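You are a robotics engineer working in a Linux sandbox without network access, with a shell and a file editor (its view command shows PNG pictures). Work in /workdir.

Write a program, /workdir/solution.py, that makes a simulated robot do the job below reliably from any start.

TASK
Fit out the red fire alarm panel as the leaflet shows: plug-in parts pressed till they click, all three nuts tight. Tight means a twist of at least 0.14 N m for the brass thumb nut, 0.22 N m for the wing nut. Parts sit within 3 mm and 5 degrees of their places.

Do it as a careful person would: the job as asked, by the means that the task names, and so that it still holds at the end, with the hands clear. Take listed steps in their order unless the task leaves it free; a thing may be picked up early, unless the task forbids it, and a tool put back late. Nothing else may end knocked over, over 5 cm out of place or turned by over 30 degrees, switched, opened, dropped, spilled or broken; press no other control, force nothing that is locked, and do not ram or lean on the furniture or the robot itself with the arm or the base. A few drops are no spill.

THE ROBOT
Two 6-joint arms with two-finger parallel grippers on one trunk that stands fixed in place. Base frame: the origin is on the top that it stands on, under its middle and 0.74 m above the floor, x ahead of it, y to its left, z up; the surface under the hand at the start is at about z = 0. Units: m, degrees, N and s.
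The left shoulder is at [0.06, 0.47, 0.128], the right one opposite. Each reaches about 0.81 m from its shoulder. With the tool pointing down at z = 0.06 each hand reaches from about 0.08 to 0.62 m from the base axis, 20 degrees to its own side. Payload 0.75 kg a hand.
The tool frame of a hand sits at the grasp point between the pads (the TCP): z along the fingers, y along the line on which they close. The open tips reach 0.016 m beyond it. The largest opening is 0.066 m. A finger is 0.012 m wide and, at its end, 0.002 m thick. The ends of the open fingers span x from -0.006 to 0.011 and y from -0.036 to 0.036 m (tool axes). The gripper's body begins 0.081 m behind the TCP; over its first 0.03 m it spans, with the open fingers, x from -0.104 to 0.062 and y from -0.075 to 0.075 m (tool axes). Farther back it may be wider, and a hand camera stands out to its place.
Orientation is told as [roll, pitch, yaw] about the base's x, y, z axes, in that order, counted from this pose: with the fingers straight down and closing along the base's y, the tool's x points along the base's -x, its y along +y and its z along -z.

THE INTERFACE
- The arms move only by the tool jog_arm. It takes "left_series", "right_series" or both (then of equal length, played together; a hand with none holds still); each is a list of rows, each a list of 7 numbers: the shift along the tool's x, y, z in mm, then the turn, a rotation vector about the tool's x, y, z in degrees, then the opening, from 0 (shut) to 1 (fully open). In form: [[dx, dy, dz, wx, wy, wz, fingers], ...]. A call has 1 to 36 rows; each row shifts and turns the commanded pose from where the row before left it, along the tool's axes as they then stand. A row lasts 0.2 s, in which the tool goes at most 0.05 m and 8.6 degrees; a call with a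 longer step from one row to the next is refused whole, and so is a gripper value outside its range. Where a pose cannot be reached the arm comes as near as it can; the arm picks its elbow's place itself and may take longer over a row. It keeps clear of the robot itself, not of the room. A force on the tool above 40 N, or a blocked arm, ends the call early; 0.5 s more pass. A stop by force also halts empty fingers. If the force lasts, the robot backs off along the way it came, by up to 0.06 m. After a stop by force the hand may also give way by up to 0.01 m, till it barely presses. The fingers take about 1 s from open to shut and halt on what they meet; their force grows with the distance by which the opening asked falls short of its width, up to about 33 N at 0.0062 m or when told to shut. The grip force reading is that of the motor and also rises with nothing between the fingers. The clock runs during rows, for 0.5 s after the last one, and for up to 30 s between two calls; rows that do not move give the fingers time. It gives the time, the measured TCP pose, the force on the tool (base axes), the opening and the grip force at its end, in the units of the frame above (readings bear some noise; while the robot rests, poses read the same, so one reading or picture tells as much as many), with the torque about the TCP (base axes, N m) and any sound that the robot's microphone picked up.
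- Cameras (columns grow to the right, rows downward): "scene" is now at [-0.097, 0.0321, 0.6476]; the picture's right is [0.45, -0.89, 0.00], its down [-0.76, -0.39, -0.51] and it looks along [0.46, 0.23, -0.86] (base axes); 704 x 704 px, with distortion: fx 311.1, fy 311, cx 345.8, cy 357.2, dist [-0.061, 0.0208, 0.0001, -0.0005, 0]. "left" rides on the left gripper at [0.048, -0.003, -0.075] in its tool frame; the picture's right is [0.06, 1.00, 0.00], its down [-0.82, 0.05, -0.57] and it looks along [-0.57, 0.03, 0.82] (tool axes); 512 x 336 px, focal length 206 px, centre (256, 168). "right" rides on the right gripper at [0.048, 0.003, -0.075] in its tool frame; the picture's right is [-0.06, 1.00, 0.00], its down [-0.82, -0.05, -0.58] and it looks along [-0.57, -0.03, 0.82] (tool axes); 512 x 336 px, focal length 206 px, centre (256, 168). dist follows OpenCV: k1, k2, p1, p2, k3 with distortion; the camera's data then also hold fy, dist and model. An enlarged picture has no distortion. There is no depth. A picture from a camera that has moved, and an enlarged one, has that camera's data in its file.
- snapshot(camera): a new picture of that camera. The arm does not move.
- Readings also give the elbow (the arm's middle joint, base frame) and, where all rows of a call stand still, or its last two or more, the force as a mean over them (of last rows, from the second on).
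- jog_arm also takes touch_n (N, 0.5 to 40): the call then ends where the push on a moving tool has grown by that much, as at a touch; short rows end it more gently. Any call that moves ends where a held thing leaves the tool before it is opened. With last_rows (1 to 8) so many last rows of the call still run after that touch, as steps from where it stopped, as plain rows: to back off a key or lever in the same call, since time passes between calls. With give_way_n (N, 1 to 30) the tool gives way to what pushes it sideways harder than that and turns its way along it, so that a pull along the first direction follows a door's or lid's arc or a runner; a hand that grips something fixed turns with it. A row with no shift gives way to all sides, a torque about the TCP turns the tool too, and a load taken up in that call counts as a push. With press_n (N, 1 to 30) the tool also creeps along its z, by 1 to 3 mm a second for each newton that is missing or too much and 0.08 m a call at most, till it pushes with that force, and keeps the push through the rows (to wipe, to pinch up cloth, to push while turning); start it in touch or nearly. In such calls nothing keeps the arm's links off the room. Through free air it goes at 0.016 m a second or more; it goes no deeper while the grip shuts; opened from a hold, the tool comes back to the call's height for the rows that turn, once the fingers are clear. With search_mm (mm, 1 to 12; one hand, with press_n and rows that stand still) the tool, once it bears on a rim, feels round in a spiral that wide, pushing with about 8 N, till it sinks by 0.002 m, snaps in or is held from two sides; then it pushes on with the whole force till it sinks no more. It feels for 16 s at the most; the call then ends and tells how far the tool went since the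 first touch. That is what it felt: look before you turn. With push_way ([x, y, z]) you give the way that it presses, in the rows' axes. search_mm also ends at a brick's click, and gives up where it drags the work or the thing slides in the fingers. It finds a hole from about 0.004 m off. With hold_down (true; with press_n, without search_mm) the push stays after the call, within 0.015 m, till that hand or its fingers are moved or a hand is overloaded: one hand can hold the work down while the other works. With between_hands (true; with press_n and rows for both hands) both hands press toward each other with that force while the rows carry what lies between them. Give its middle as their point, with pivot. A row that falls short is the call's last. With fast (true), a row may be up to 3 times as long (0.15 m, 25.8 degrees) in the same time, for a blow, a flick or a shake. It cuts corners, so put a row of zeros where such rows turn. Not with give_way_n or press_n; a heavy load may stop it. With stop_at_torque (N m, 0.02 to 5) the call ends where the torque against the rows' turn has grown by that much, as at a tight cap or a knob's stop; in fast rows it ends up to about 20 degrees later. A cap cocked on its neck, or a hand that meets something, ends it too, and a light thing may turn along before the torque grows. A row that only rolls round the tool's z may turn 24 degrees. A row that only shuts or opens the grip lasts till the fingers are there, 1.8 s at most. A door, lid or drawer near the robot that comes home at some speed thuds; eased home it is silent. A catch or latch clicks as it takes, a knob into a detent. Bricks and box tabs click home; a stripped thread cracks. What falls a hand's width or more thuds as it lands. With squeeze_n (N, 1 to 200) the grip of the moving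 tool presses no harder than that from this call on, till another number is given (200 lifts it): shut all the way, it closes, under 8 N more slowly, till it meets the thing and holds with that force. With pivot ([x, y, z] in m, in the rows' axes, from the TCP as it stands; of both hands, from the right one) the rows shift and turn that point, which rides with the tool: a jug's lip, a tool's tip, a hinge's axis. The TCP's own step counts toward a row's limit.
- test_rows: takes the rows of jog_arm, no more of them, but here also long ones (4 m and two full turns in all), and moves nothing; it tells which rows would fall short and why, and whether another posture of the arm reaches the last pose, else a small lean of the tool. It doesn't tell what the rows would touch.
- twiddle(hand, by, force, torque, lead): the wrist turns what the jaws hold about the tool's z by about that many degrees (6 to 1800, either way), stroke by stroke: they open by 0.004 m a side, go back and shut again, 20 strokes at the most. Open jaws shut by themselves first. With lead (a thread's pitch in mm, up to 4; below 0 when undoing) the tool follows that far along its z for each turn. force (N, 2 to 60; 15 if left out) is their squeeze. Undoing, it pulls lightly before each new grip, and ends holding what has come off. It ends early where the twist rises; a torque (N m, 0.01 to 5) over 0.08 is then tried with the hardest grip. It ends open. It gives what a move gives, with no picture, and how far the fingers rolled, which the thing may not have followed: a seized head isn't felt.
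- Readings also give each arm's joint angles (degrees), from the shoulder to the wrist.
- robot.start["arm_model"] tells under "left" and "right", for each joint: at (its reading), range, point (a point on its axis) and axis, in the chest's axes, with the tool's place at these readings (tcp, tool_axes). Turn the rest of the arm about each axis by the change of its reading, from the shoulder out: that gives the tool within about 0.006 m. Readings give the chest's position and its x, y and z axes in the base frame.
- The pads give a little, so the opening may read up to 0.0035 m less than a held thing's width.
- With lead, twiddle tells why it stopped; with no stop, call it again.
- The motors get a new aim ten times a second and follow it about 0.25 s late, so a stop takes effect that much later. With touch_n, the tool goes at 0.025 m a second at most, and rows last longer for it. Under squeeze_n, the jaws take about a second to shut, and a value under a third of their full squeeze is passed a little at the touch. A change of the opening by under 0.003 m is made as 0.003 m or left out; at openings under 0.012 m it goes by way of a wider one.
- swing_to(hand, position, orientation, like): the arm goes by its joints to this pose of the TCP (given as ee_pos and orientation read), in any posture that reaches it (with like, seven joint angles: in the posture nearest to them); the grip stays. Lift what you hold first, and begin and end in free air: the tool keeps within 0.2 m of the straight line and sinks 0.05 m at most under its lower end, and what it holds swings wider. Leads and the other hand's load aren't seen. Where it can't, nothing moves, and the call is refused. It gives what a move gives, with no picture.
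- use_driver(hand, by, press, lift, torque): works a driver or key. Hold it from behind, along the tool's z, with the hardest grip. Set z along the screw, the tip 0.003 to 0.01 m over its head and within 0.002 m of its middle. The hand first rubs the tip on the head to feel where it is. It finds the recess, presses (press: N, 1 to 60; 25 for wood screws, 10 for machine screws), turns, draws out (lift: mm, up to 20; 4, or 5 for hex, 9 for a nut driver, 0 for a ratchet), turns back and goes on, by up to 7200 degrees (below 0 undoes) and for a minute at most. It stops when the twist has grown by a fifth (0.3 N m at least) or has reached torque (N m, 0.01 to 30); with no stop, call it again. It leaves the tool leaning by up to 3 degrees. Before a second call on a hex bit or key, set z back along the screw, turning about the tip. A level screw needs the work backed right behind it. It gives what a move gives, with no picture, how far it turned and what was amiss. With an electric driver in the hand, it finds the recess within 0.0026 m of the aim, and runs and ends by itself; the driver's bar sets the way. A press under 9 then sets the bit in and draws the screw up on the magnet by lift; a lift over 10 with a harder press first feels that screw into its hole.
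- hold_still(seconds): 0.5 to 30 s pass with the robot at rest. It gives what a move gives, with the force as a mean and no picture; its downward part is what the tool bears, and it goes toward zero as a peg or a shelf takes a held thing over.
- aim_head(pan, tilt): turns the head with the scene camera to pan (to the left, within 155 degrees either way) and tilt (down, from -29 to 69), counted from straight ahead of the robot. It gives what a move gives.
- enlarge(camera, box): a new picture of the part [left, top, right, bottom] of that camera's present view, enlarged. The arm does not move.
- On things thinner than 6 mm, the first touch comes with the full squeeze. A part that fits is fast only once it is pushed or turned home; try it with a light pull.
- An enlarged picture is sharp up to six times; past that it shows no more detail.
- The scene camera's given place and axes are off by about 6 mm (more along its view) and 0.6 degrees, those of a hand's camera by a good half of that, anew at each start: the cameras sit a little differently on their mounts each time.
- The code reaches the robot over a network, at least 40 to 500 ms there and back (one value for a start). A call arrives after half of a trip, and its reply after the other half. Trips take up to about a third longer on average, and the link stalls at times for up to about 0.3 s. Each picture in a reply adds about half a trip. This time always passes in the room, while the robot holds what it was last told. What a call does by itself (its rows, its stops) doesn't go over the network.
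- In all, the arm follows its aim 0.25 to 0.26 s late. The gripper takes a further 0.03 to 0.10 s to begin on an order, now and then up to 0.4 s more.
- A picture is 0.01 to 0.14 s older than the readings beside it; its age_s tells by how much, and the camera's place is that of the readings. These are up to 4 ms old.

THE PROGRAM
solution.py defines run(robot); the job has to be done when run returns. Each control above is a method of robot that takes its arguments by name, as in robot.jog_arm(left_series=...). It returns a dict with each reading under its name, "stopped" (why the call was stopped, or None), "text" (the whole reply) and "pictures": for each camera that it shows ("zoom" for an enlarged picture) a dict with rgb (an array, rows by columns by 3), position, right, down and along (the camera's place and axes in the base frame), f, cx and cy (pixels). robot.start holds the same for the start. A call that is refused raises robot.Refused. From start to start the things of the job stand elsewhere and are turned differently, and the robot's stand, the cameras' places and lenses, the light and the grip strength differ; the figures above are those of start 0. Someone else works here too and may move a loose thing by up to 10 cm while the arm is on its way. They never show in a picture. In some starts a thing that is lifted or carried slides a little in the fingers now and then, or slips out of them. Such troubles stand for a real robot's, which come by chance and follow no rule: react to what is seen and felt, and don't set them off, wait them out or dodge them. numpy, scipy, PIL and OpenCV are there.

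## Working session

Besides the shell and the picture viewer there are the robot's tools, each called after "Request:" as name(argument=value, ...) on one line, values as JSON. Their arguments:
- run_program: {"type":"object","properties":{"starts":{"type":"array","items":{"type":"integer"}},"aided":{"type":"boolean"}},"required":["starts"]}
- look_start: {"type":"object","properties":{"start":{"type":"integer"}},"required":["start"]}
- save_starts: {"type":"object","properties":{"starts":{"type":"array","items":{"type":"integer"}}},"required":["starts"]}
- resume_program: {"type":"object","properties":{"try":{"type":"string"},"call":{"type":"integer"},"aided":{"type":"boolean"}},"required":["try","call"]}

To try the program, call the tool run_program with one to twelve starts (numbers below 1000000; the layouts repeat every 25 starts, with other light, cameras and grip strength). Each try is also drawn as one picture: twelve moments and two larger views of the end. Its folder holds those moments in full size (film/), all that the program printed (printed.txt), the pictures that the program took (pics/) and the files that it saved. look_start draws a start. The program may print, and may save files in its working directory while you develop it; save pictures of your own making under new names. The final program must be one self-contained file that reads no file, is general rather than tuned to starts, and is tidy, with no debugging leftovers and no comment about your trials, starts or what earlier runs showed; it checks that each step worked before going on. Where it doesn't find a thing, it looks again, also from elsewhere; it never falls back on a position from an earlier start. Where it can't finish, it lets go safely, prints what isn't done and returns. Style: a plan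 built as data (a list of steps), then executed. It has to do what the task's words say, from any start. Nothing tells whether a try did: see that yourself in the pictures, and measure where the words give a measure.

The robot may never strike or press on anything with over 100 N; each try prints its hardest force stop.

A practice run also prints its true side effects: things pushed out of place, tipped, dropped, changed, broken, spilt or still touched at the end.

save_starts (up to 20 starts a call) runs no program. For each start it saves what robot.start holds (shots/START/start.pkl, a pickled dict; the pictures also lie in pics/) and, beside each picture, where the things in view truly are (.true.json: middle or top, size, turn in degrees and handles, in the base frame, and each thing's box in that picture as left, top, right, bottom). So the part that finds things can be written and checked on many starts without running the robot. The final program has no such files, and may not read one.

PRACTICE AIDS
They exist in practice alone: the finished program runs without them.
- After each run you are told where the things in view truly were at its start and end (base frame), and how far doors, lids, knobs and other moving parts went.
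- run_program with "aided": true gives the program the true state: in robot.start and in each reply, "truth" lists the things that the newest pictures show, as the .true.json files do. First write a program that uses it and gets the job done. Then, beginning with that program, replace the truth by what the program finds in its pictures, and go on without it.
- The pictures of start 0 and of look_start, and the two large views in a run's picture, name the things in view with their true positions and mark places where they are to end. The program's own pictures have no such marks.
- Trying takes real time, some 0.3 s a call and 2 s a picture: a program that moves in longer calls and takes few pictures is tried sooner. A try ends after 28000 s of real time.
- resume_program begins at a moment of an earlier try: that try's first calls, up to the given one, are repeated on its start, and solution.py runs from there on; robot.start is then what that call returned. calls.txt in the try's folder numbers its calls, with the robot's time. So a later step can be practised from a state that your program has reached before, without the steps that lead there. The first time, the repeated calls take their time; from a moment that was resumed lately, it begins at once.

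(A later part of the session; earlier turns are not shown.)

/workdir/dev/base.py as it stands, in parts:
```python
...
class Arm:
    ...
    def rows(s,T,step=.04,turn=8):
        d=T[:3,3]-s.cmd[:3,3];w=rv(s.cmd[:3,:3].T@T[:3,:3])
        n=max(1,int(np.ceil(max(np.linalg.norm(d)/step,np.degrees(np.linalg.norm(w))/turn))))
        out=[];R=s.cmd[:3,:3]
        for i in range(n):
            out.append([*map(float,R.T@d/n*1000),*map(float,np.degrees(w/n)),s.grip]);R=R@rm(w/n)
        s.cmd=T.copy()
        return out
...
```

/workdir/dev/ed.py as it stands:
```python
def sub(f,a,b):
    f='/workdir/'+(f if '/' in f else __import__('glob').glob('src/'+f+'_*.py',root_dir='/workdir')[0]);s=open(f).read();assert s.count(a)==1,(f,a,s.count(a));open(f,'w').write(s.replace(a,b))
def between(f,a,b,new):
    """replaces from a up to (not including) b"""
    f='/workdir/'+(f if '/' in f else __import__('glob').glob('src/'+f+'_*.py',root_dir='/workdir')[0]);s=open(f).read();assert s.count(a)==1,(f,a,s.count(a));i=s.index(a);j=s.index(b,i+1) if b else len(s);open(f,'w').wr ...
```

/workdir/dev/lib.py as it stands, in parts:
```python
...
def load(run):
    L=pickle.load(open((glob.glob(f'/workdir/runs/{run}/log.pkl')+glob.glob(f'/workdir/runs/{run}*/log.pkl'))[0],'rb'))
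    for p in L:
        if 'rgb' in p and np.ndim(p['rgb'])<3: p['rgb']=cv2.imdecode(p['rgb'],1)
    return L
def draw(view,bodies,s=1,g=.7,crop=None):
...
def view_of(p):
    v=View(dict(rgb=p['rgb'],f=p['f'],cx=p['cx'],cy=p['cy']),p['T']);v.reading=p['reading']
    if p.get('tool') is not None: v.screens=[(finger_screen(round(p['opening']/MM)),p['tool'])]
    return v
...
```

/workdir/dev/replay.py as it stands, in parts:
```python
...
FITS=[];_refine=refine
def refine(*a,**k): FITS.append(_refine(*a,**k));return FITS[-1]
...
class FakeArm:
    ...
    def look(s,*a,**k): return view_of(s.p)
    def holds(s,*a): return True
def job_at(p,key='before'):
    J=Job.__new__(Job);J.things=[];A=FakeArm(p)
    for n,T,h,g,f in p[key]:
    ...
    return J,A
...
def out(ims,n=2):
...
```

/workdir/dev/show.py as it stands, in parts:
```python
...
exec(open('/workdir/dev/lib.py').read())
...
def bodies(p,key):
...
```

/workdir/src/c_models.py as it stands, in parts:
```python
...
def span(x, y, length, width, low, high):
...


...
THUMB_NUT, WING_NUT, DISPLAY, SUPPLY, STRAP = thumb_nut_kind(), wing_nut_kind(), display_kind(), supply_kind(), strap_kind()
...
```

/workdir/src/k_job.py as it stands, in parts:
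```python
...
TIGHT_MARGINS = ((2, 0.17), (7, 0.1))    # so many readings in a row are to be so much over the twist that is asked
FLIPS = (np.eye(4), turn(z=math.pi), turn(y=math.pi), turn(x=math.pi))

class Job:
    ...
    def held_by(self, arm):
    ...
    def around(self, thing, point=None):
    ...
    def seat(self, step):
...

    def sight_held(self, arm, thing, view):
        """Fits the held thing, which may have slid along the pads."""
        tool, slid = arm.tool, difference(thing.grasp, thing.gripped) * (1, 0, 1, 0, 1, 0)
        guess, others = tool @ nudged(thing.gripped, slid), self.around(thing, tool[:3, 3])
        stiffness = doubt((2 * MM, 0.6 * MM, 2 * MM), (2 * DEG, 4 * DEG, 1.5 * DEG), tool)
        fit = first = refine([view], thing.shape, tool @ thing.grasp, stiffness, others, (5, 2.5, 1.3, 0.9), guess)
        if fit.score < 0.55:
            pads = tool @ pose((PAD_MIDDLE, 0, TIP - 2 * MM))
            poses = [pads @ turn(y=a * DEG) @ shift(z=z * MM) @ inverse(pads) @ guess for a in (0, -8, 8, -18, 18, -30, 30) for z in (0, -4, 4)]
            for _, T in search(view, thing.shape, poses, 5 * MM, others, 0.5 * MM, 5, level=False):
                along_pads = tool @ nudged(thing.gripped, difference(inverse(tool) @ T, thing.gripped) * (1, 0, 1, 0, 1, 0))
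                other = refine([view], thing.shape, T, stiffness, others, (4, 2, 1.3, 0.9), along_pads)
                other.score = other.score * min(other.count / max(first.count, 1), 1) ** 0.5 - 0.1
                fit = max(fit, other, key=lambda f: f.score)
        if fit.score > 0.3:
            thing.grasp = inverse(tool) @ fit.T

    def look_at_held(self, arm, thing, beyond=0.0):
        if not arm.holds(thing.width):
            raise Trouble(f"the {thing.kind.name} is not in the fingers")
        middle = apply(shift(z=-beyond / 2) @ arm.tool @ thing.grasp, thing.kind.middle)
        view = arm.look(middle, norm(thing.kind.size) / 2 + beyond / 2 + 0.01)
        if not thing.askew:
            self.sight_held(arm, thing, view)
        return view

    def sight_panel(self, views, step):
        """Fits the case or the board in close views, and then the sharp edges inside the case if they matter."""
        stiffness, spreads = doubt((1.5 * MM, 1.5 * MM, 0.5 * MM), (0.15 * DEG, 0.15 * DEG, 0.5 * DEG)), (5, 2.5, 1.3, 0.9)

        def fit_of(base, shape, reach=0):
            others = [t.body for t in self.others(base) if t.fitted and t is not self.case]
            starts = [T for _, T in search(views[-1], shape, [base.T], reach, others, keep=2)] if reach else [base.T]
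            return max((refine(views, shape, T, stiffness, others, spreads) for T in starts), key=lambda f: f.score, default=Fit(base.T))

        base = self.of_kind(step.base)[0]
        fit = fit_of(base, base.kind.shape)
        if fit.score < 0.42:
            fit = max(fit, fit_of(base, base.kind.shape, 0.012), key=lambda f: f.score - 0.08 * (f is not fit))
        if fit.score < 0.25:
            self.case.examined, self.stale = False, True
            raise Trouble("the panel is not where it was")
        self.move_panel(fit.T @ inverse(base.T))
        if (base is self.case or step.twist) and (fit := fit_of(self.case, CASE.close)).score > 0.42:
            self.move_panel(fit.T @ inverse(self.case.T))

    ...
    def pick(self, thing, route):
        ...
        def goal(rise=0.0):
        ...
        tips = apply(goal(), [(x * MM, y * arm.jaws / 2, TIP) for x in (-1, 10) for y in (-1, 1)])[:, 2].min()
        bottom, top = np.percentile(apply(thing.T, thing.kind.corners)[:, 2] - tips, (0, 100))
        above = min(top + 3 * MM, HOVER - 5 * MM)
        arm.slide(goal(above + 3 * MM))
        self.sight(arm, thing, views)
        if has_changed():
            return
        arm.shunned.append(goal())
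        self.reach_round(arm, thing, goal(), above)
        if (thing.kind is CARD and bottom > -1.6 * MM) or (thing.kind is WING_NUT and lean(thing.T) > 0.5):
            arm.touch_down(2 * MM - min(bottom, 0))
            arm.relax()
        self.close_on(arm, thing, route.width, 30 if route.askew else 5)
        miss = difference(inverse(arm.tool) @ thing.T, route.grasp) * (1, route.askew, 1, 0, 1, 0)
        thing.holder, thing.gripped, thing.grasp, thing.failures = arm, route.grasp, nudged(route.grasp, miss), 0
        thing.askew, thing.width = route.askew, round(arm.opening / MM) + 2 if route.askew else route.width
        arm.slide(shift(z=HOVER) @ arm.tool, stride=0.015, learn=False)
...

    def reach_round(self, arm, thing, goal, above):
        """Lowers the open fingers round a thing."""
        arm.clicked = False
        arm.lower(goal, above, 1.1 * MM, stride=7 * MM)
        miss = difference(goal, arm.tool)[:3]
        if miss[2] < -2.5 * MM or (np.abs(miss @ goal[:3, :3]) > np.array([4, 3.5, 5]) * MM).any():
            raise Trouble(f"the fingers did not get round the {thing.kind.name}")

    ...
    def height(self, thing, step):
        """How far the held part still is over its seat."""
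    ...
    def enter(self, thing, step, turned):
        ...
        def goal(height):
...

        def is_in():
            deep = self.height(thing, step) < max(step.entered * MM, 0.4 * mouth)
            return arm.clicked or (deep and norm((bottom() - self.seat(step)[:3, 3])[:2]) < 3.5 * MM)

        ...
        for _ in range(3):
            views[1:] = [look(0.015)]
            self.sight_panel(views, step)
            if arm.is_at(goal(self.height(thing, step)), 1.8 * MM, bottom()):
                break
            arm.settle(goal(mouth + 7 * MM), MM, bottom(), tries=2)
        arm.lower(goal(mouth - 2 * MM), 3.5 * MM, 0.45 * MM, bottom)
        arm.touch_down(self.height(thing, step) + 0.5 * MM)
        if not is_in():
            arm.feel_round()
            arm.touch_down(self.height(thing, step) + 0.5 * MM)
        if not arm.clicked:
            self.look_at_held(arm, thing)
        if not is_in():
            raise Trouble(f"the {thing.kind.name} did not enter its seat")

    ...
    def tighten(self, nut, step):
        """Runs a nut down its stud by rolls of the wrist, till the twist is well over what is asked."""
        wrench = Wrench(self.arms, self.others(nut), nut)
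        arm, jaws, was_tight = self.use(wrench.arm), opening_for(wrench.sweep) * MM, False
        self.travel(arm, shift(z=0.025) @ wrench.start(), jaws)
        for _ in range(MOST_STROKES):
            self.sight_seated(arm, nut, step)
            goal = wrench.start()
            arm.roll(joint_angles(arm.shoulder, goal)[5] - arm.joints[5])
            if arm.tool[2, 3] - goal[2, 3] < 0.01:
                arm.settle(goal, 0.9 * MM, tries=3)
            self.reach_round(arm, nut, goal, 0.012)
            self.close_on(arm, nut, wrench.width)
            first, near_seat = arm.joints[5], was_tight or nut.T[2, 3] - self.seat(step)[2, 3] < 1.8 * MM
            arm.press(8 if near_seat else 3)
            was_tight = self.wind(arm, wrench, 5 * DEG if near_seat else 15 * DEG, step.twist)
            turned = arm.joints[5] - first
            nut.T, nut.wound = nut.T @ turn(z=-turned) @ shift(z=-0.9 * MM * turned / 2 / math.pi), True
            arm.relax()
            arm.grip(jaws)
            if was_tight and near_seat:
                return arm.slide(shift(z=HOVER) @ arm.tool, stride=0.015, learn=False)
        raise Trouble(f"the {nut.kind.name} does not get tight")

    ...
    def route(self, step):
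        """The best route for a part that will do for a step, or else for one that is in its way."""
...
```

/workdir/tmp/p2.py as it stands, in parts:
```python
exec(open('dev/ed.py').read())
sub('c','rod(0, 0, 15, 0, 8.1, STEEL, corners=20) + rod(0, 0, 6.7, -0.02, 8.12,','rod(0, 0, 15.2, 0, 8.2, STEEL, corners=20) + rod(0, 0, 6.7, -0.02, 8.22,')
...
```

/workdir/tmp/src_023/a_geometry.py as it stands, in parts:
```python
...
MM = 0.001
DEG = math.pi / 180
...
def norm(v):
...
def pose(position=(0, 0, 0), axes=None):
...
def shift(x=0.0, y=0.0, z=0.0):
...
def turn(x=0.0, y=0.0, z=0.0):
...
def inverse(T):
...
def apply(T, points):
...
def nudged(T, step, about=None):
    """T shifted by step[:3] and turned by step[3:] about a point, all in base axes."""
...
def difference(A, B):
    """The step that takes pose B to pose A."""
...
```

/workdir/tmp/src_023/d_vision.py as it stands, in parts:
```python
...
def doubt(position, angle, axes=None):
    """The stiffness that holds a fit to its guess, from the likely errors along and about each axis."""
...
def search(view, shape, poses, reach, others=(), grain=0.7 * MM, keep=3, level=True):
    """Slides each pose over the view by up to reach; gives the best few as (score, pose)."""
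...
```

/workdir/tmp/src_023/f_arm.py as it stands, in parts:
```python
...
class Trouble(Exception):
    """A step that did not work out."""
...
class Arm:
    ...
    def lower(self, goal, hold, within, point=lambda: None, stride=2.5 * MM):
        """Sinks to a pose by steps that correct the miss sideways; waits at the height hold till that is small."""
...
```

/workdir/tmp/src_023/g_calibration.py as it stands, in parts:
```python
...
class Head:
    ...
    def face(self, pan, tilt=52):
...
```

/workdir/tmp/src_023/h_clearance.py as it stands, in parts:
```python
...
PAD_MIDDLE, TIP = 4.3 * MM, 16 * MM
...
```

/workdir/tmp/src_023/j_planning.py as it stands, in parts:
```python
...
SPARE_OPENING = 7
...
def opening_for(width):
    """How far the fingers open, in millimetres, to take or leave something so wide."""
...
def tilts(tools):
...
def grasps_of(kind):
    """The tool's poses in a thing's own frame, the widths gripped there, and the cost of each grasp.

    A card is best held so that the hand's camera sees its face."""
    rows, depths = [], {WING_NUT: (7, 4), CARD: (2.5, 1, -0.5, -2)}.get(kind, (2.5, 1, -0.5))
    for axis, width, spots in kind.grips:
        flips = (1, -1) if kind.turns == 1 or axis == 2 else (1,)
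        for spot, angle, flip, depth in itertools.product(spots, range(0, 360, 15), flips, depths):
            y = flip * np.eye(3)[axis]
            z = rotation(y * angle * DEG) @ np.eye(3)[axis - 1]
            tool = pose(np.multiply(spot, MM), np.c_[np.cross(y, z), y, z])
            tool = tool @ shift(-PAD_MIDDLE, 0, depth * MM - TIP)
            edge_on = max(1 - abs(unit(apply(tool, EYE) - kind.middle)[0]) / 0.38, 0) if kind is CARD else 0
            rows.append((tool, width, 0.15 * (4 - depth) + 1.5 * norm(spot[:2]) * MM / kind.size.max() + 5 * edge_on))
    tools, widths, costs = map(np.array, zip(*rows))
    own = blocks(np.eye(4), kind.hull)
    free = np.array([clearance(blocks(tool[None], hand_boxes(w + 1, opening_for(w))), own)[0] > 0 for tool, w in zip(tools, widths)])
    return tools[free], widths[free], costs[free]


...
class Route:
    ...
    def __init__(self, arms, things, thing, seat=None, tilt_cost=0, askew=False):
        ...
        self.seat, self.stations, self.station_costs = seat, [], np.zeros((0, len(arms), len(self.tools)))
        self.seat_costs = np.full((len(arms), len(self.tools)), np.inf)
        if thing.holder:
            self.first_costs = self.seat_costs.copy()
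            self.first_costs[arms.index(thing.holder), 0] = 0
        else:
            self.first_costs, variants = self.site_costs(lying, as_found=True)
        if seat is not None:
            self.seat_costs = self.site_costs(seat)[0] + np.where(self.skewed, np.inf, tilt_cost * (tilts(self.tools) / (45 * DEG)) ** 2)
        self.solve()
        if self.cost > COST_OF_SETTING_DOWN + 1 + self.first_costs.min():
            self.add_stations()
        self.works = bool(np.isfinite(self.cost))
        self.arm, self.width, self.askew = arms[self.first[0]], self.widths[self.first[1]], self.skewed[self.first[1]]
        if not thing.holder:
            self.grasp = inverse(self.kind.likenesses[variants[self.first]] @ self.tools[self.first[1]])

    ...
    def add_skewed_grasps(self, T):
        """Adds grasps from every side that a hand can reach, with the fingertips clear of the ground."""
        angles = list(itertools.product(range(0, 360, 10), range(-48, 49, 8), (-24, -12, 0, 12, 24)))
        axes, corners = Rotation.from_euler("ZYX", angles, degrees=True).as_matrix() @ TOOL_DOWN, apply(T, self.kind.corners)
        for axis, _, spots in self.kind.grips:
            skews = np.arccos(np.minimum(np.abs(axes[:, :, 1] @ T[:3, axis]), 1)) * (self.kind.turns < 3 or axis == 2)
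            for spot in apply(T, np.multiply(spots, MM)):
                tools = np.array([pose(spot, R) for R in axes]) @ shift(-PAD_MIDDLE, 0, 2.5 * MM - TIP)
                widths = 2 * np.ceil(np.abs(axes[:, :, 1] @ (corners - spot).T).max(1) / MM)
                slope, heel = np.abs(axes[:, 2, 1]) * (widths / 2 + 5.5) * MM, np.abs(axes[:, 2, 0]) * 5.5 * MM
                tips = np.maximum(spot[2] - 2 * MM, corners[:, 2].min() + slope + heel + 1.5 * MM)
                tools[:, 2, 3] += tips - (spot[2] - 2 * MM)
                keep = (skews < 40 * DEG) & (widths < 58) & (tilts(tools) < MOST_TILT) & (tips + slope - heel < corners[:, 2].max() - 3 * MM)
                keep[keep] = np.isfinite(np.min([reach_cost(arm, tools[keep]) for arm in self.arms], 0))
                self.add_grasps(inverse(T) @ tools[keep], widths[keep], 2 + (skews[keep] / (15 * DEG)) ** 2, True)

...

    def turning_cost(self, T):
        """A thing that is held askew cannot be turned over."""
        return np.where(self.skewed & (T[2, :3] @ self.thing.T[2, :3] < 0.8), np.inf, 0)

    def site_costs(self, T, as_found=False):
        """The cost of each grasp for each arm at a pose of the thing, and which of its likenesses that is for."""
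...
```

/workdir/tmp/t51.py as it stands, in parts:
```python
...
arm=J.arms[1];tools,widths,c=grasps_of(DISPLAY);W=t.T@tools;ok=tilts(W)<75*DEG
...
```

```bash
cd /workdir; cat > tmp/ed1.py <<'EOF'
exec(open('dev/ed.py').read())
sub('j',"""    A card is best held so that the hand's camera sees its face.\"\"\"""","""    A card is best held so that the hand's camera sees its face, and nothing by a width that the fingers barely span.\"\"\"""")
sub('j',"""            rows.append((tool, width, 0.15 * (4 - depth) + 1.5 * norm(spot[:2]) * MM / kind.size.max() + 5 * edge_on))""",
"""            tight = opening_for(width) < width + SPARE_OPENING
            rows.append((tool, width, 0.15 * (4 - depth) + 1.5 * norm(spot[:2]) * MM / kind.size.max() + 5 * edge_on + 6 * tight))""")
sub('j',"(-24, -12, 0, 12, 24)))","(-24, -12, -6, 0, 6, 12, 24)))")
sub('j',"""            self.seat_costs = self.site_costs(seat)[0] + np.where(self.skewed, np.inf, tilt_cost * (tilts(self.tools) / (45 * DEG)) ** 2)
""","""            self.seat_costs = self.site_costs(seat)[0] + self.unsteadiness() + tilt_cost * (tilts(self.tools) / (45 * DEG)) ** 2
""")
sub('j',"""    def turning_cost(self, T):""","""    def unsteadiness(self):
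        \"\"\"How readily the thing swivels in each grasp when it meets its seat.\"\"\"
        off_middle = np.linalg.norm((self.tools @ (PAD_MIDDLE, 0, TIP, 1))[:, :2], axis=1)
        return np.where(self.skewed, np.inf, (off_middle / 0.04) ** 4 + 8 * (self.kind is WING_NUT) * (self.widths > 30))

    def turning_cost(self, T):""")
sub('k',"self.reach_round(arm, thing, goal(), above)","self.reach_round(arm, thing, route.width, goal(), above)")
sub('k',"self.reach_round(arm, nut, goal, 0.012)","self.reach_round(arm, nut, wrench.width, goal, 0.012)")
sub('k','''    def reach_round(self, arm, thing, goal, above):
        """Lowers the open fingers round a thing."""
        arm.clicked = False
        arm.lower(goal, above, 1.1 * MM, stride=7 * MM)
''','''    def reach_round(self, arm, thing, width, goal, above):
        """Lowers the open fingers round a thing, the more carefully the less room they leave."""
        arm.clicked, spare = False, np.clip(arm.jaws / MM - width, 2.8, SPARE_OPENING) * MM
        arm.lower(goal, above, 0.16 * spare, stride=spare)
''')
EOF
python3 tmp/ed1.py; cat tmp/t51.py tmp/t52.py; grep -n "entered\|TROUBLE" runs/023_start37/trace.txt | head -60
```

```text
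exec(open('/workdir/dev/replay.py').read())
J=plan_job('023_start42',252);t=J.of_kind(DISPLAY)[0];print(t.T)
for askew in (False,True):
    R=Route(J.arms,J.things,t,J.seat(PLAN[14]),5,askew);print(R.cost,len(R.tools))
arm=J.arms[1];tools,widths,c=grasps_of(DISPLAY);W=t.T@tools;ok=tilts(W)<75*DEG
for T,w in zip(W[ok],widths[ok]):
    q=joint_angles(arm.shoulder,T);q2=joint_angles(arm.shoulder,raised(T,HOVER))
    if np.isfinite(q).all() and q[2]<156*DEG: print(w,'z',T[:3,2].round(2),'p',(T[:3,3]*1000).round(),(q/DEG).round(),(q2/DEG).round()[2],'gap',round(gap_to_base(arm,T)*1000),round(gap_to_base(arm,raised(T,HOVER))*1000),'crowd',crowding_cost(T[None],np.array([w]),R.fixed).round(1),round(float(reach_cost(arm,T)),1))
exec(open('/workdir/dev/replay.py').read())
for i in (373,385):
    J=plan_job('023_start42',i);t=J.of_kind(STRAP)[0]
    R=Route(J.arms,J.things,t,J.seat(PLAN[18]),1);print(i,R.cost,R.first_costs.min(1),R.seat_costs.min(1))
    print([(x.kind.name,(x.middle*1000).round()) for x in placed(J.things) if not x.fitted and x is not t])
    tools,widths,c=grasps_of(STRAP);W=t.T@tools;ok=(tilts(W)<MOST_TILT)&np.isfinite(np.min([reach_cost(a,W) for a in J.arms],0))
    for x in placed(J.others(t)):
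        g=np.array([np.min([clearance(blocks(raised(T[None],z),hand_boxes(w,opening_for(w))),x.blocks) for z in(0,.015,.04)]) for T,w in zip(W[ok],widths[ok])])
        if g.min()<.003: print('  ',x.kind.name,np.sort(g*1000).round(1)[::-1][:12])
99:  entered h -0.2 tilt 30
149:  entered h 4.5 tilt 1
264:  entered h 4.3 tilt 10
456:  entered h 1.8 tilt 1
569:  entered h 3.4 tilt 1
650:  entered h 2.2 tilt 1
731:  entered h 0.0 tilt 1
774:  entered h 5.3 tilt 1
826:  entered h 5.9 tilt 16
903:TROUBLE the relay did not enter its seat #163 [0.73]
928:TROUBLE the relay did not enter its seat #166 [0.7]
956:TROUBLE the relay did not enter its seat #169 [0.7]
1018:  entered h 1.2 tilt 1
1130:  entered h 1.5 tilt 0
1177:  entered h 1.0 tilt 0
1259:  entered h 4.1 tilt 1
1375:  entered h 3.7 tilt 1
1450:  entered h 0.3 tilt 0
1500:  entered h -0.2 tilt 0
1551:  entered h -0.2 tilt 16
1604:  entered h 1.4 tilt 1
1655:  entered h 1.4 tilt 2
1793:TROUBLE the wing nut did not enter its seat #300 [0.26, 0.26, 0.27, 0.26]
1815:  entered h 7.5 tilt 2
1824:TROUBLE the wing nut is not in its seat #304 [0.11, 0.13, 0.1, 0.12]
1833:TROUBLE no way to handle the wing nut #306 [0.0, 0.0, 0.0, 0.51]
1843:TROUBLE the wing nut is not where it was #318 [0.1, 0.12, 0.1, 0.08]
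1862:TROUBLE the wing nut is not where it was #343 [0.15, 0.19, 0.15, 0.19]
1909:TROUBLE the wing nut is not where it was #392 [0.35, 0.25, 0.34, 0.37]
1954:TROUBLE the wing nut is not where it was #441 [0.29, 0.3, 0.26, 0.25]
2003:TROUBLE the wing nut is not where it was #493 [0.21, 0.25, 0.2, 0.19]
```

```bash
cd /workdir; sed -n 880,1020p runs/023_start37/trace.txt | cut -c1-200 | grep -v swing | head -110
```

```text
  sight #159 [0.71, 0.68] [ 0.1  0.1 -0.  -0.1 -0.2 -0.1] at [278.4   1.4  18.2] low 6.2
   1130s l n=1 d=[-0.2  0.3 -7.5] err=[ 0.1 -0.3 -0.5  0.2  0.1  0. ] F=[ 1.  -3.5  5.4]   
   1131s l n=1 d=[-0.4  0.4 -6.3] err=[-0.2  0.1  0.7  0.2  0.1  0.1] F=[ 2.5 -4.5  4.4]   
   1132s l n=1 d=[-0.3  0.4 -6.6] err=[-0.5  0.6 -2.6  0.6  0.3  0.1] F=[-2.1  6.9  3.6]   
   grip 0 -> 18.9 27.0 moved [ 0.6 -1.2 -0.  -0.2 -0.2  0.1] 
   1135s l n=5 d=[-0.1  0.5 37.5] err=[-0.1  0.5 -2.5  0.5  0.2  0. ] F=[ 1.4  2.1 -8.7]   
  held #160 [0.67] [-0.8 -0.1  0.2  0.2 -0.6 -0.1] o=18.9
 route relay l seat  cost 0.3 w=20 cpu 93
 * insert
   1139s l n=11 d=[113.3 272.5   1.1] err=[-1.8 -1.3 -1.4  0.2 -0.1  0. ] F=[ 2.  -2.3  5.8]   
  held #161 [0.65] [ 0.1  0.  -0.1 -0.1 -0.2  0.1] o=18.9
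   marks [35. 35.  0.  0.] [41. 41.  0.  0.] 
  panel #161 [(0.62, 468)] [ 0.3  1.   0.5 -0.3 -0.   0.1]
   1142s l n=3 d=[  2.1   1.8 -11.7] err=[ 0.7  0.4  1.5 -0.2 -0.  -0.1] F=[ 2.4 -2.9  6. ]   
  held #162 [0.66] [ 0.  -0.1 -0.1  0.1 -0.2  0.1] o=18.9
  panel #162 [(0.61, 881)] [-0.1 -0.   0.  -0.2 -0.1 -0. ]
   1143s l n=1 d=[-0.9 -0.4 -3.4] err=[-0.1 -0.1 -0.9  0.   0.   0.4] F=[ 3.4 -1.7  5.7]   
   1144s l n=1 d=[-0.  -0.4 -2.5] err=[-0.1 -0.4 -0.   0.2 -0.1 -0.3] F=[ 4.2 -0.8  5.2]   
   1144s l n=1 d=[-0.2  0.5 -2.9] err=[-0.2  0.2 -0.4  0.2  0.2 -0.1] F=[ 0.9 -1.8  4.6]   
   1145s l n=1 d=[ 0.5 -0.4 -1.3] err=[ 0.2 -0.3  0.5 -0.1 -0.1 -0.2] F=[ 4.  -3.   9.5]   
   1147s l n=1 d=[ 0.   0.1 -0.2] err=[ 0.   0.1  2.3  0.  -0.   0. ] F=[ 4.  -3.8 18.2] push=2  
  held #163 [0.73] [ 0.2 -0.  -0.7 -0.  -0.2 -0.4] o=18.9
TROUBLE the relay did not enter its seat #163 [0.73]
 * recover
   grip 0 -> 18.9 26.9 moved [ 0.   0.  -0.1  0.  -0.   0. ] 
   1149s l n=1 d=[-0.1  0.1  0.2] err=[-0.1  0.1  0.2 -0.   0.  -0. ] F=[ 5.4 -4.7  1.4]   
   1151s l n=5 d=[-0.6  1.6 29.9] err=[-0.6  1.6 -0.1  0.1  0.1 -0. ] F=[-0.9  0.9 -9.8]   
 route relay l seat  cost 0.4 w=20 cpu 94
 * insert
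   1152s l n=2 d=[ 0.9 -1.6 -6.5] err=[ 0.5  0.2  0.6 -0.1  0.2  0.2] F=[0.8 0.1 4.8]   
  held #164 [0.64] [-0.2  0.1  0.6 -0.1  0.2  0.3] o=18.9
   marks [41. 41.  0.  0.] [46. 46.  0.  0.] 
  panel #164 [(0.66, 511)] [-0.2  0.   0.1  0.  -0.   0. ]
   1155s l n=3 d=[ -0.5  -0.2 -14.1] err=[ 0.1 -0.3  0.7 -0.1 -0.1 -0.1] F=[ 2.5 -1.6  6.7]   
  held #165 [0.67] [-0.  -0.   0.1  0.  -0.   0.2] o=18.9
  panel #165 [(0.63, 910)] [-0.   0.1 -0.1 -0.   0.  -0. ]
   1156s l n=1 d=[-0.2  0.1 -2. ] err=[ 0.  -0.2  0.5 -0.  -0.  -0.1] F=[ 3.3 -1.2  6.3]   
   1157s l n=1 d=[-0.3  0.1 -3.4] err=[-0.3 -0.1 -0.9  0.1  0.2  0.1] F=[ 2.  -2.5  6.2]   
   1158s l n=1 d=[ 0.5 -0.2 -2.5] err=[ 0.2 -0.3  0.   0.1  0.2  0.1] F=[ 2.2 -2.1  7. ]   
   1159s l n=1 d=[ 0.6 -0.4 -0.4] err=[ 0.8 -0.7  1.5 -0.  -0.   0.1] F=[ 1.6 -2.2  5.5]   
   1160s l n=1 d=[-0.2  0.2 -0.3] err=[ 0.6 -0.5  1.2 -0.   0.1  0.1] F=[ 2.1 -1.9  5.8]   
   1161s l n=1 d=[ 0.1  0.6 -0.4] err=[ 0.7  0.1  0.8 -0.  -0.  -0. ] F=[ 2.4 -3.2  6. ]   
   1161s l n=1 d=[-0.1  0.1 -0.1] err=[ 0.6  0.2  0.7 -0.   0.  -0. ] F=[ 2.9 -0.2  9.2]   
   1162s l n=1 d=[-0.1 -0.1 -0.1] err=[ 0.5  0.1  0.6 -0.   0.  -0. ] F=[ 3.1 -1.3  8.1]   
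   1164s l n=1 d=[ 0.   0.  -0.2] err=[ 0.   0.   2.3  0.  -0.   0. ] F=[ 0.1 -0.5 15.6] push=2  
  held #166 [0.7] [-0.  -0.  -0.2 -0.  -0.2 -0.3] o=18.9
TROUBLE the relay did not enter its seat #166 [0.7]
 * recover
   grip 0 -> 18.9 27.3 moved [-0.1  0.  -0.1  0.  -0.   0. ] 
   1166s l n=1 d=[-0.2 -0.2 -2.9] err=[-0.2 -0.2 -2.9  0.1  0.2  0. ] F=[-1.5 -0.1 -4.9]   
   1168s l n=5 d=[ 0.2  0.  29.4] err=[ 0.2  0.  -0.6  0.   0.  -0. ] F=[-0.1  1.1 -8.4]   
 route relay l seat  cost 0.3 w=20 cpu 95
 * insert
   1169s l n=2 d=[ 0.5 -0.6 -2.2] err=[ 0.8 -0.5  0.9  0.2 -0.2 -0.2] F=[ 3.1 -1.1  5.2]   
  held #167 [0.58] [-0.1  0.1  0.5 -0.1  0.4  0.1] o=18.9
   marks [46. 46.  0.  0.] [49. 49.  0.  0.] 
  panel #167 [(0.65, 476)] [-0.1 -0.3 -0.2 -0.   0.  -0.2]
   1172s l n=3 d=[  0.8   0.4 -14.9] err=[ 1.4 -0.4  0.6 -0.1 -0.3 -0.2] F=[ 2.7 -2.7  6.4]   
  held #168 [0.66] [ 0.  -0.  -0.2  0.1 -0.1  0.2] o=18.9
  panel #168 [(0.59, 883)] [ 0.1  0.1  0.  -0.1  0.   0.1]
   1173s l n=1 d=[-0.9 -0.4 -2.3] err=[ 0.4 -0.8  0.2 -0.  -0.   0.1] F=[ 3.8 -1.5  5.8]   
   1174s l n=1 d=[ 0.   0.  -2.2] err=[ 0.4 -0.8  0.3 -0.  -0.   0.1] F=[ 2.6 -0.8  5.8]   
   1175s l n=1 d=[-1.3  0.5 -1.8] err=[-0.9 -0.3 -0.   0.1  0.1 -0. ] F=[ 2.8 -2.3  5.6]   
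   1176s l n=1 d=[-0.1  0.2 -0.3] err=[-1.  -0.1 -0.3  0.1  0.2  0.1] F=[ 1.6 -4.2  4.8]   
   1176s l n=1 d=[-0.1  0.1 -0.2] err=[-1.1  0.  -0.2  0.1  0.3  0.1] F=[ 1.9 -2.6  5.6]   
   1177s l n=1 d=[ 0.3  1.1 -0.1] err=[-0.8  1.1 -0.1  0.1  0.2  0.1] F=[-4.2  1.7  3.2]   
   1178s l n=1 d=[ 1.  -1.3 -0.3] err=[ 0.3 -0.2 -0.3 -0.3  0.1 -0.1] F=[-1.1  0.9  2.5]   
   1179s l n=1 d=[ 0.8  0.2 -1.2] err=[ 1.   0.   1.2 -0.2 -0.5  0. ] F=[ 3.8 -1.   8.9]   
   1180s l n=1 d=[-0.1 -0.  -0.1] err=[ 1.  -0.   1.3 -0.2 -0.2  0. ] F=[ 3.  -2.   6.6]   
   1181s l n=1 d=[-0.3  0.1 -0.2] err=[ 0.7  0.1  1.1 -0.1 -0.3  0. ] F=[ 3.4 -1.4  6.8]   
   1182s l n=1 d=[-0.1 -0.  -0.2] err=[ 0.6  0.1  0.9 -0.1 -0.1  0. ] F=[-1.2  0.   6.5]   
   1183s l n=1 d=[-0.1 -0.1 -0.3] err=[-0.1 -0.1  2.2  0.  -0.1  0. ] F=[ 1.6 -1.4 19.9] push=2  
  held #169 [0.7] [ 0.1 -0.  -0.5 -0.1 -0.3 -0.3] o=18.9
TROUBLE the relay did not enter its seat #169 [0.7]
 * recover
   grip 0 -> 18.9 27.5 moved [-0.1 -0.1 -0.1 -0.1 -0.   0. ] 
   1185s l n=1 d=[-0.1  0.1 -0.5] err=[-0.1  0.1 -0.5  0.  -0.   0. ] F=[-2.5  3.   1.1]   
   1187s l n=5 d=[-0.7  0.5 27.8] err=[-0.7  0.5 -2.2  0.  -0.1  0.1] F=[ -0.7   0.6 -10.1]   
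 route relay l station  cost 3.0 w=20 cpu 96
 * set_down
   1192s l n=16 d=[-230.9 -275.2  -24.2] err=[ 1.1 -1.  -3.5 -0.3  0.1  0.2] F=[-3.7 16.6 -0.5]   
  held #170 [0.42, 0.32, 0.06, 0.34, 0.09, 0.32] [-0.3  0.2  1.2 -0.2  0.9 -0.2] o=18.9
   1194s l n=3 d=[ -1.7  -2.  -16.4] err=[-0.1 -1.5  1.  -0.   0.4  0.1] F=[ 1.6 -3.7  6.3]   
   1195s l n=1 d=[-0.1  2.2 -4.9] err=[-0.2  0.7 -1.5  0.1 -0.3  0.1] F=[ 2.  -6.9  4.1]   
   1196s l n=1 d=[ 0.   0.4 -2.7] err=[-0.2  1.1  0.8 -0.1  0.1  0. ] F=[ 0.5 -4.8  6. ]   
   1197s l n=1 d=[ 0.1  0.  -2.2] err=[-0.1  1.1  1.  -0.   0.   0. ] F=[-3.3 16.9  1.5]   
   1198s l n=1 d=[ 0.4 -0.5 -0. ] err=[ 0.3  0.6  1.  -0.  -0.1 -0.1] F=[-1.2  6.3  4.2]   
   1199s l n=1 d=[-0.1  0.2  0.2] err=[ 0.2  0.8  1.2 -0.1 -0.1 -0.1] F=[-1.1  5.7  3.7]   
   1200s l n=1 d=[ 0.  -0.1 -0. ] err=[ 0.2  0.7  1.2 -0.1 -0.  -0.2] F=[-0.4  8.6  3.5]   
  let go [ 0.   0.  -0.6  0.  -0.2 -0.2]
   1201s l n=1 d=[ 0.1 -0.1  0. ] err=[ 0.1 -0.1  0.  -0.   0.  -0. ] F=[-0.8  0.  -2. ]   
   grip 27 -> 26.9 0.0 moved [ 0.1 -0.  -0.1 -0.1  0.1  0. ] 
   1204s l n=5 d=[-0.2  1.6 37.3] err=[-0.2  1.5 -2.7  0.1 -0.  -0.1] F=[ 0.1  1.8 -8.7]   
 route relay l seat  cost 0.7 w=20 cpu 98
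 * examine
   1209s l n=14 d=[-10.3  39.7  -9.1] err=[ 0.5 -0.7 -0.7  0.1 -0.3 -0.3] F=[  4.3 -17.6  -1.6]   
  sight #172 [0.44, 0.43, 0.42, 0.43, 0.41, 0.38, 0.38, 0.28, 0.28, 0.35, 0.21, 0.3, 0.36, 0.37, 0.3, 0.35] [ 1.6 -1.9 -2.4 -2.7 -1.4  1.8] at [161.9  -1.1   9.6] low -3.1
   marks None [15. 15.  0.  0.] 
 route relay l seat  cost 0.9 w=20 cpu 101
 * pick
   1216s l n=13 d=[ 12.8 -40.6  13.2] err=[ 0.7 -0.5  1.3 -0.3 -0.1  0. ] F=[ 0.1 -3.6  5.8]   
  sight #173 [0.56, 0.56, 0.56, 0.52] [-1.5  1.5  2.4  2.8  1.2 -2.3] at [160.3   0.4  11.9] low -0.1
   marks [15. 15.  0.  0.] [26. 26.  0.  0.] 
   1219s l n=3 d=[ -2.7  -0.3 -21.8] err=[-0.9  0.7  0.4  0.  -0.  -0. ] F=[-2.3 10.1  0.4]   
  sight #174 [0.48, 0.48, 0.48, 0.48] [-0.1 -0.  -0.1  0.  -0.   0.1] at [160.2   0.4  11.9] low -0.1
   1220s l n=1 d=[ 0.6 -1.4 -2.6] err=[-0.2 -0.7  0.8 -0.2  0.  -0.2] F=[-2.6 14.7  1.5]   
   1221s l n=1 d=[ 1.3  0.6 -6. ] err=[ 1.1 -0.1  1.  -0.3  0.1 -0.2] F=[-0.4 -4.2  6.8]   
   1222s l n=1 d=[ 0.5  0.1 -6.9] err=[ 1.5 -0.   0.1 -0.2 -0.1 -0.1] F=[ 1.2 -3.6  6. ]   
   1223s l n=1 d=[-0.3  0.5 -1.9] err=[ 1.2  0.5 -0.4 -0.1 -0.  -0.1] F=[0.3 4.  2.6]   
   grip 0 -> 18.9 27.0 moved [ 0.   0.7 -2.1  0.2  0.1  0. ] 
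```

```bash
cd /workdir; cat > tmp/ed2.py <<'EOF'
exec(open('dev/ed.py').read())
between('k','    def sight_held(self, arm, thing, view):','    def sight_panel(','''    def sight_held(self, arm, thing, view):
        """Fits the held thing, which may have slid along the pads or swivelled between them; gives the fit's score."""
        tool, before = arm.tool, thing.grasp

        def along_pads(grasp):
            return tool @ nudged(thing.gripped, difference(grasp, thing.gripped) * (1, 0, 1, 0, 1, 0))

        guess, others, pads = along_pads(before), self.around(thing, tool[:3, 3]), tool @ pose((PAD_MIDDLE, 0, TIP - 2 * MM))
        stiffness = doubt((2 * MM, 0.6 * MM, 2 * MM), (2 * DEG, 4 * DEG, 1.5 * DEG), tool)
        fit = first = refine([view], thing.shape, tool @ before, stiffness, others, (5, 2.5, 1.3, 0.9), guess)
        for enough, angles, reach, handicap in SWIVELS:
            if fit.score < enough:
                poses = [pads @ turn(y=a * DEG) @ shift(z=z * MM) @ inverse(pads) @ guess for a in angles for z in (0, -4, 4)]
                for _, T in search(view, thing.shape, poses, reach, others, 0.5 * MM, 5, level=False):
                    other = refine([view], thing.shape, T, stiffness, others, (4, 2, 1.3, 0.9), along_pads(inverse(tool) @ T))
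                    other.score = other.score * min(other.count / max(first.count, 1), 1) ** 0.5 - handicap
                    fit = max(fit, other, key=lambda f: f.score)
        if fit.score > 0.3:
            thing.grasp = inverse(tool) @ fit.T
        if norm(difference(thing.grasp, before)[3:]) > 25 * DEG:
            raise Trouble(f"the {thing.kind.name} has swivelled in the fingers")
        return fit.score

    def look_at_held(self, arm, thing, beyond=0.0, least=-1.0):
        """Checks on the held thing, in a picture that also shows so much beneath it."""
        if not arm.holds(thing.width):
            raise Trouble(f"the {thing.kind.name} is not in the fingers")
        middle = apply(shift(z=-beyond / 2) @ arm.tool @ thing.grasp, thing.kind.middle)
        view = arm.look(middle, norm(thing.kind.size) / 2 + beyond / 2 + 0.01)
        if not thing.askew and self.sight_held(arm, thing, view) < least:
            raise Trouble(f"the {thing.kind.name} cannot be made out in the fingers")
        return view

''')
sub('k',"FLIPS = (","SWIVELS = ((0.55, (0, -8, 8, -18, 18, -30, 30), 5 * MM, 0.1), (0.33, range(45, 330, 15), 8 * MM, 0.15))\nFLIPS = (")
sub('k',"""        def is_in():
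            deep = self.height(thing, step) < max(step.entered * MM, 0.4 * mouth)
""","""        def is_in(slack=0.0):
            deep = self.height(thing, step) < max(step.entered * MM, 0.4 * mouth) + slack
""")
sub('k',"""        if not is_in():
            raise Trouble(""","""        if not is_in(MM * step.clicks):
            raise Trouble(""")
EOF
python3 tmp/ed2.py
cat > tmp/t55.py <<'EOF'
exec(open('/workdir/dev/replay.py').read())
ims=[]
for run,rng in (('023_start37',range(297,304)),('023_start45',range(296,306))):
    L=load(run)
    for i in rng:
        p=L[i]
        if not any(h for n,T,h,g,f in p['before']): continue
        J,A=job_at(p);t=J.held_by(A);v=view_of(p);g0=t.grasp;t0=time.time()
        try: s=J.sight_held(A,t,v)
        except Trouble as e: s=str(e)
        print(run,i,t.kind.name,s,[round(f.score,2) for f in FITS],difference(t.grasp,g0)*U,round(time.time()-t0,1))
        ims.append(draw(v,[(t.shape,A.tool@t.grasp)],1))
out(ims,4)
EOF
python3 tmp/t55.py
```

```text
023_start37 297 wing nut 0.6273474599448974 [0.63] [-0.633 -0.32  -0.353  1.63  -0.716 -0.088] 0.0
023_start37 298 wing nut 0.6176997488232382 [0.62] [ 0.252 -0.035 -0.274 -0.09   0.604  0.064] 0.0
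023_start37 299 wing nut 0.5952250187921102 [0.6] [-0.055 -0.043  0.175  0.331  0.366 -0.022] 0.0
023_start37 300 wing nut the wing nut has swivelled in the fingers [0.17, 0.18, 0.19, 0.25, 0.25, 0.25, 0.42, 0.41, 0.27, 0.25, 0.4] [  8.942   0.556 -11.747  -2.856  89.731   1.776] 0.8
023_start37 301 wing nut the wing nut has swivelled in the fingers [0.18, 0.18, 0.19, 0.19, 0.18, 0.18, 0.39, 0.34, 0.21, 0.21, 0.25] [  8.715   0.426 -11.364  -2.662  90.62    0.869] 0.7
023_start37 302 wing nut the wing nut has swivelled in the fingers [0.21, 0.2, 0.21, 0.2, 0.21, 0.19, 0.37, 0.21, 0.36, 0.2, 0.25] [  8.799   0.457 -11.505  -2.848  89.964   1.093] 0.9
023_start37 303 wing nut the wing nut has swivelled in the fingers [0.22, 0.15, 0.14, 0.15, 0.19, 0.15, 0.41, 0.22, 0.23, 0.17, 0.19] [  8.805   0.614 -13.351  -2.739  98.09    2.205] 0.8
023_start45 296 wing nut 0.5021105583269234 [0.5, 0.4, 0.4, 0.4, 0.4, 0.4] [ 0.133  0.07  -0.202 -0.405  0.024 -0.107] 0.2
023_start45 297 wing nut 0.6018638261532407 [0.6] [-0.03   0.082  0.107 -0.162 -0.573  0.151] 0.0
023_start45 298 wing nut 0.5511098835582167 [0.55] [-0.211 -0.004  0.379  0.148  0.166  0.188] 0.0
023_start45 299 wing nut the wing nut has swivelled in the fingers [0.19, 0.08, 0.09, 0.16, 0.14, 0.22, -0.04, 0.03, 0.41, 0.41, -0.04] [ -8.725  -0.29  -12.853   0.8   -92.04    1.396] 0.9
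023_start45 300 wing nut the wing nut has swivelled in the fingers [0.15, 0.07, 0.08, 0.09, 0.07, 0.08, 0.42, 0.43, 0.36, 0.38, 0.32] [ -8.936  -0.258 -12.213   0.62  -91.211   1.437] 0.7
023_start45 301 wing nut the wing nut has swivelled in the fingers [0.2, 0.14, -0.0, 0.06, 0.03, 0.07, 0.45, 0.45, 0.29, 0.43, 0.41] [ -9.21   -0.247 -11.94    0.007 -91.948   1.638] 0.8
023_start45 302 wing nut 0.1762741583441009 [0.18, 0.09, 0.1, 0.14, 0.03, 0.08, 0.08, 0.05, -0.03, 0.01, 0.06] [0. 0. 0. 0. 0. 0.] 0.7
023_start45 303 wing nut the wing nut has swivelled in the fingers [0.18, 0.03, 0.02, 0.04, 0.03, 0.01, 0.36, 0.27, 0.36, 0.49, 0.23] [  -1.711   -0.235  -22.663    0.865 -159.039    3.532] 0.7
023_start45 304 wing nut the wing nut has swivelled in the fingers [0.16, 0.02, 0.03, 0.02, 0.1, 0.1, 0.23, 0.44, 0.19, 0.33, 0.18] [  -1.469   -0.307  -23.019    1.296 -158.95     3.41 ] 0.8
023_start45 305 wing nut the wing nut has swivelled in the fingers [0.15, 0.15, 0.1, 0.05, 0.11, 0.08, 0.22, 0.44, 0.28, 0.2, 0.44] [  -1.542   -0.322  -23.043    1.275 -158.623    3.475] 0.8
```

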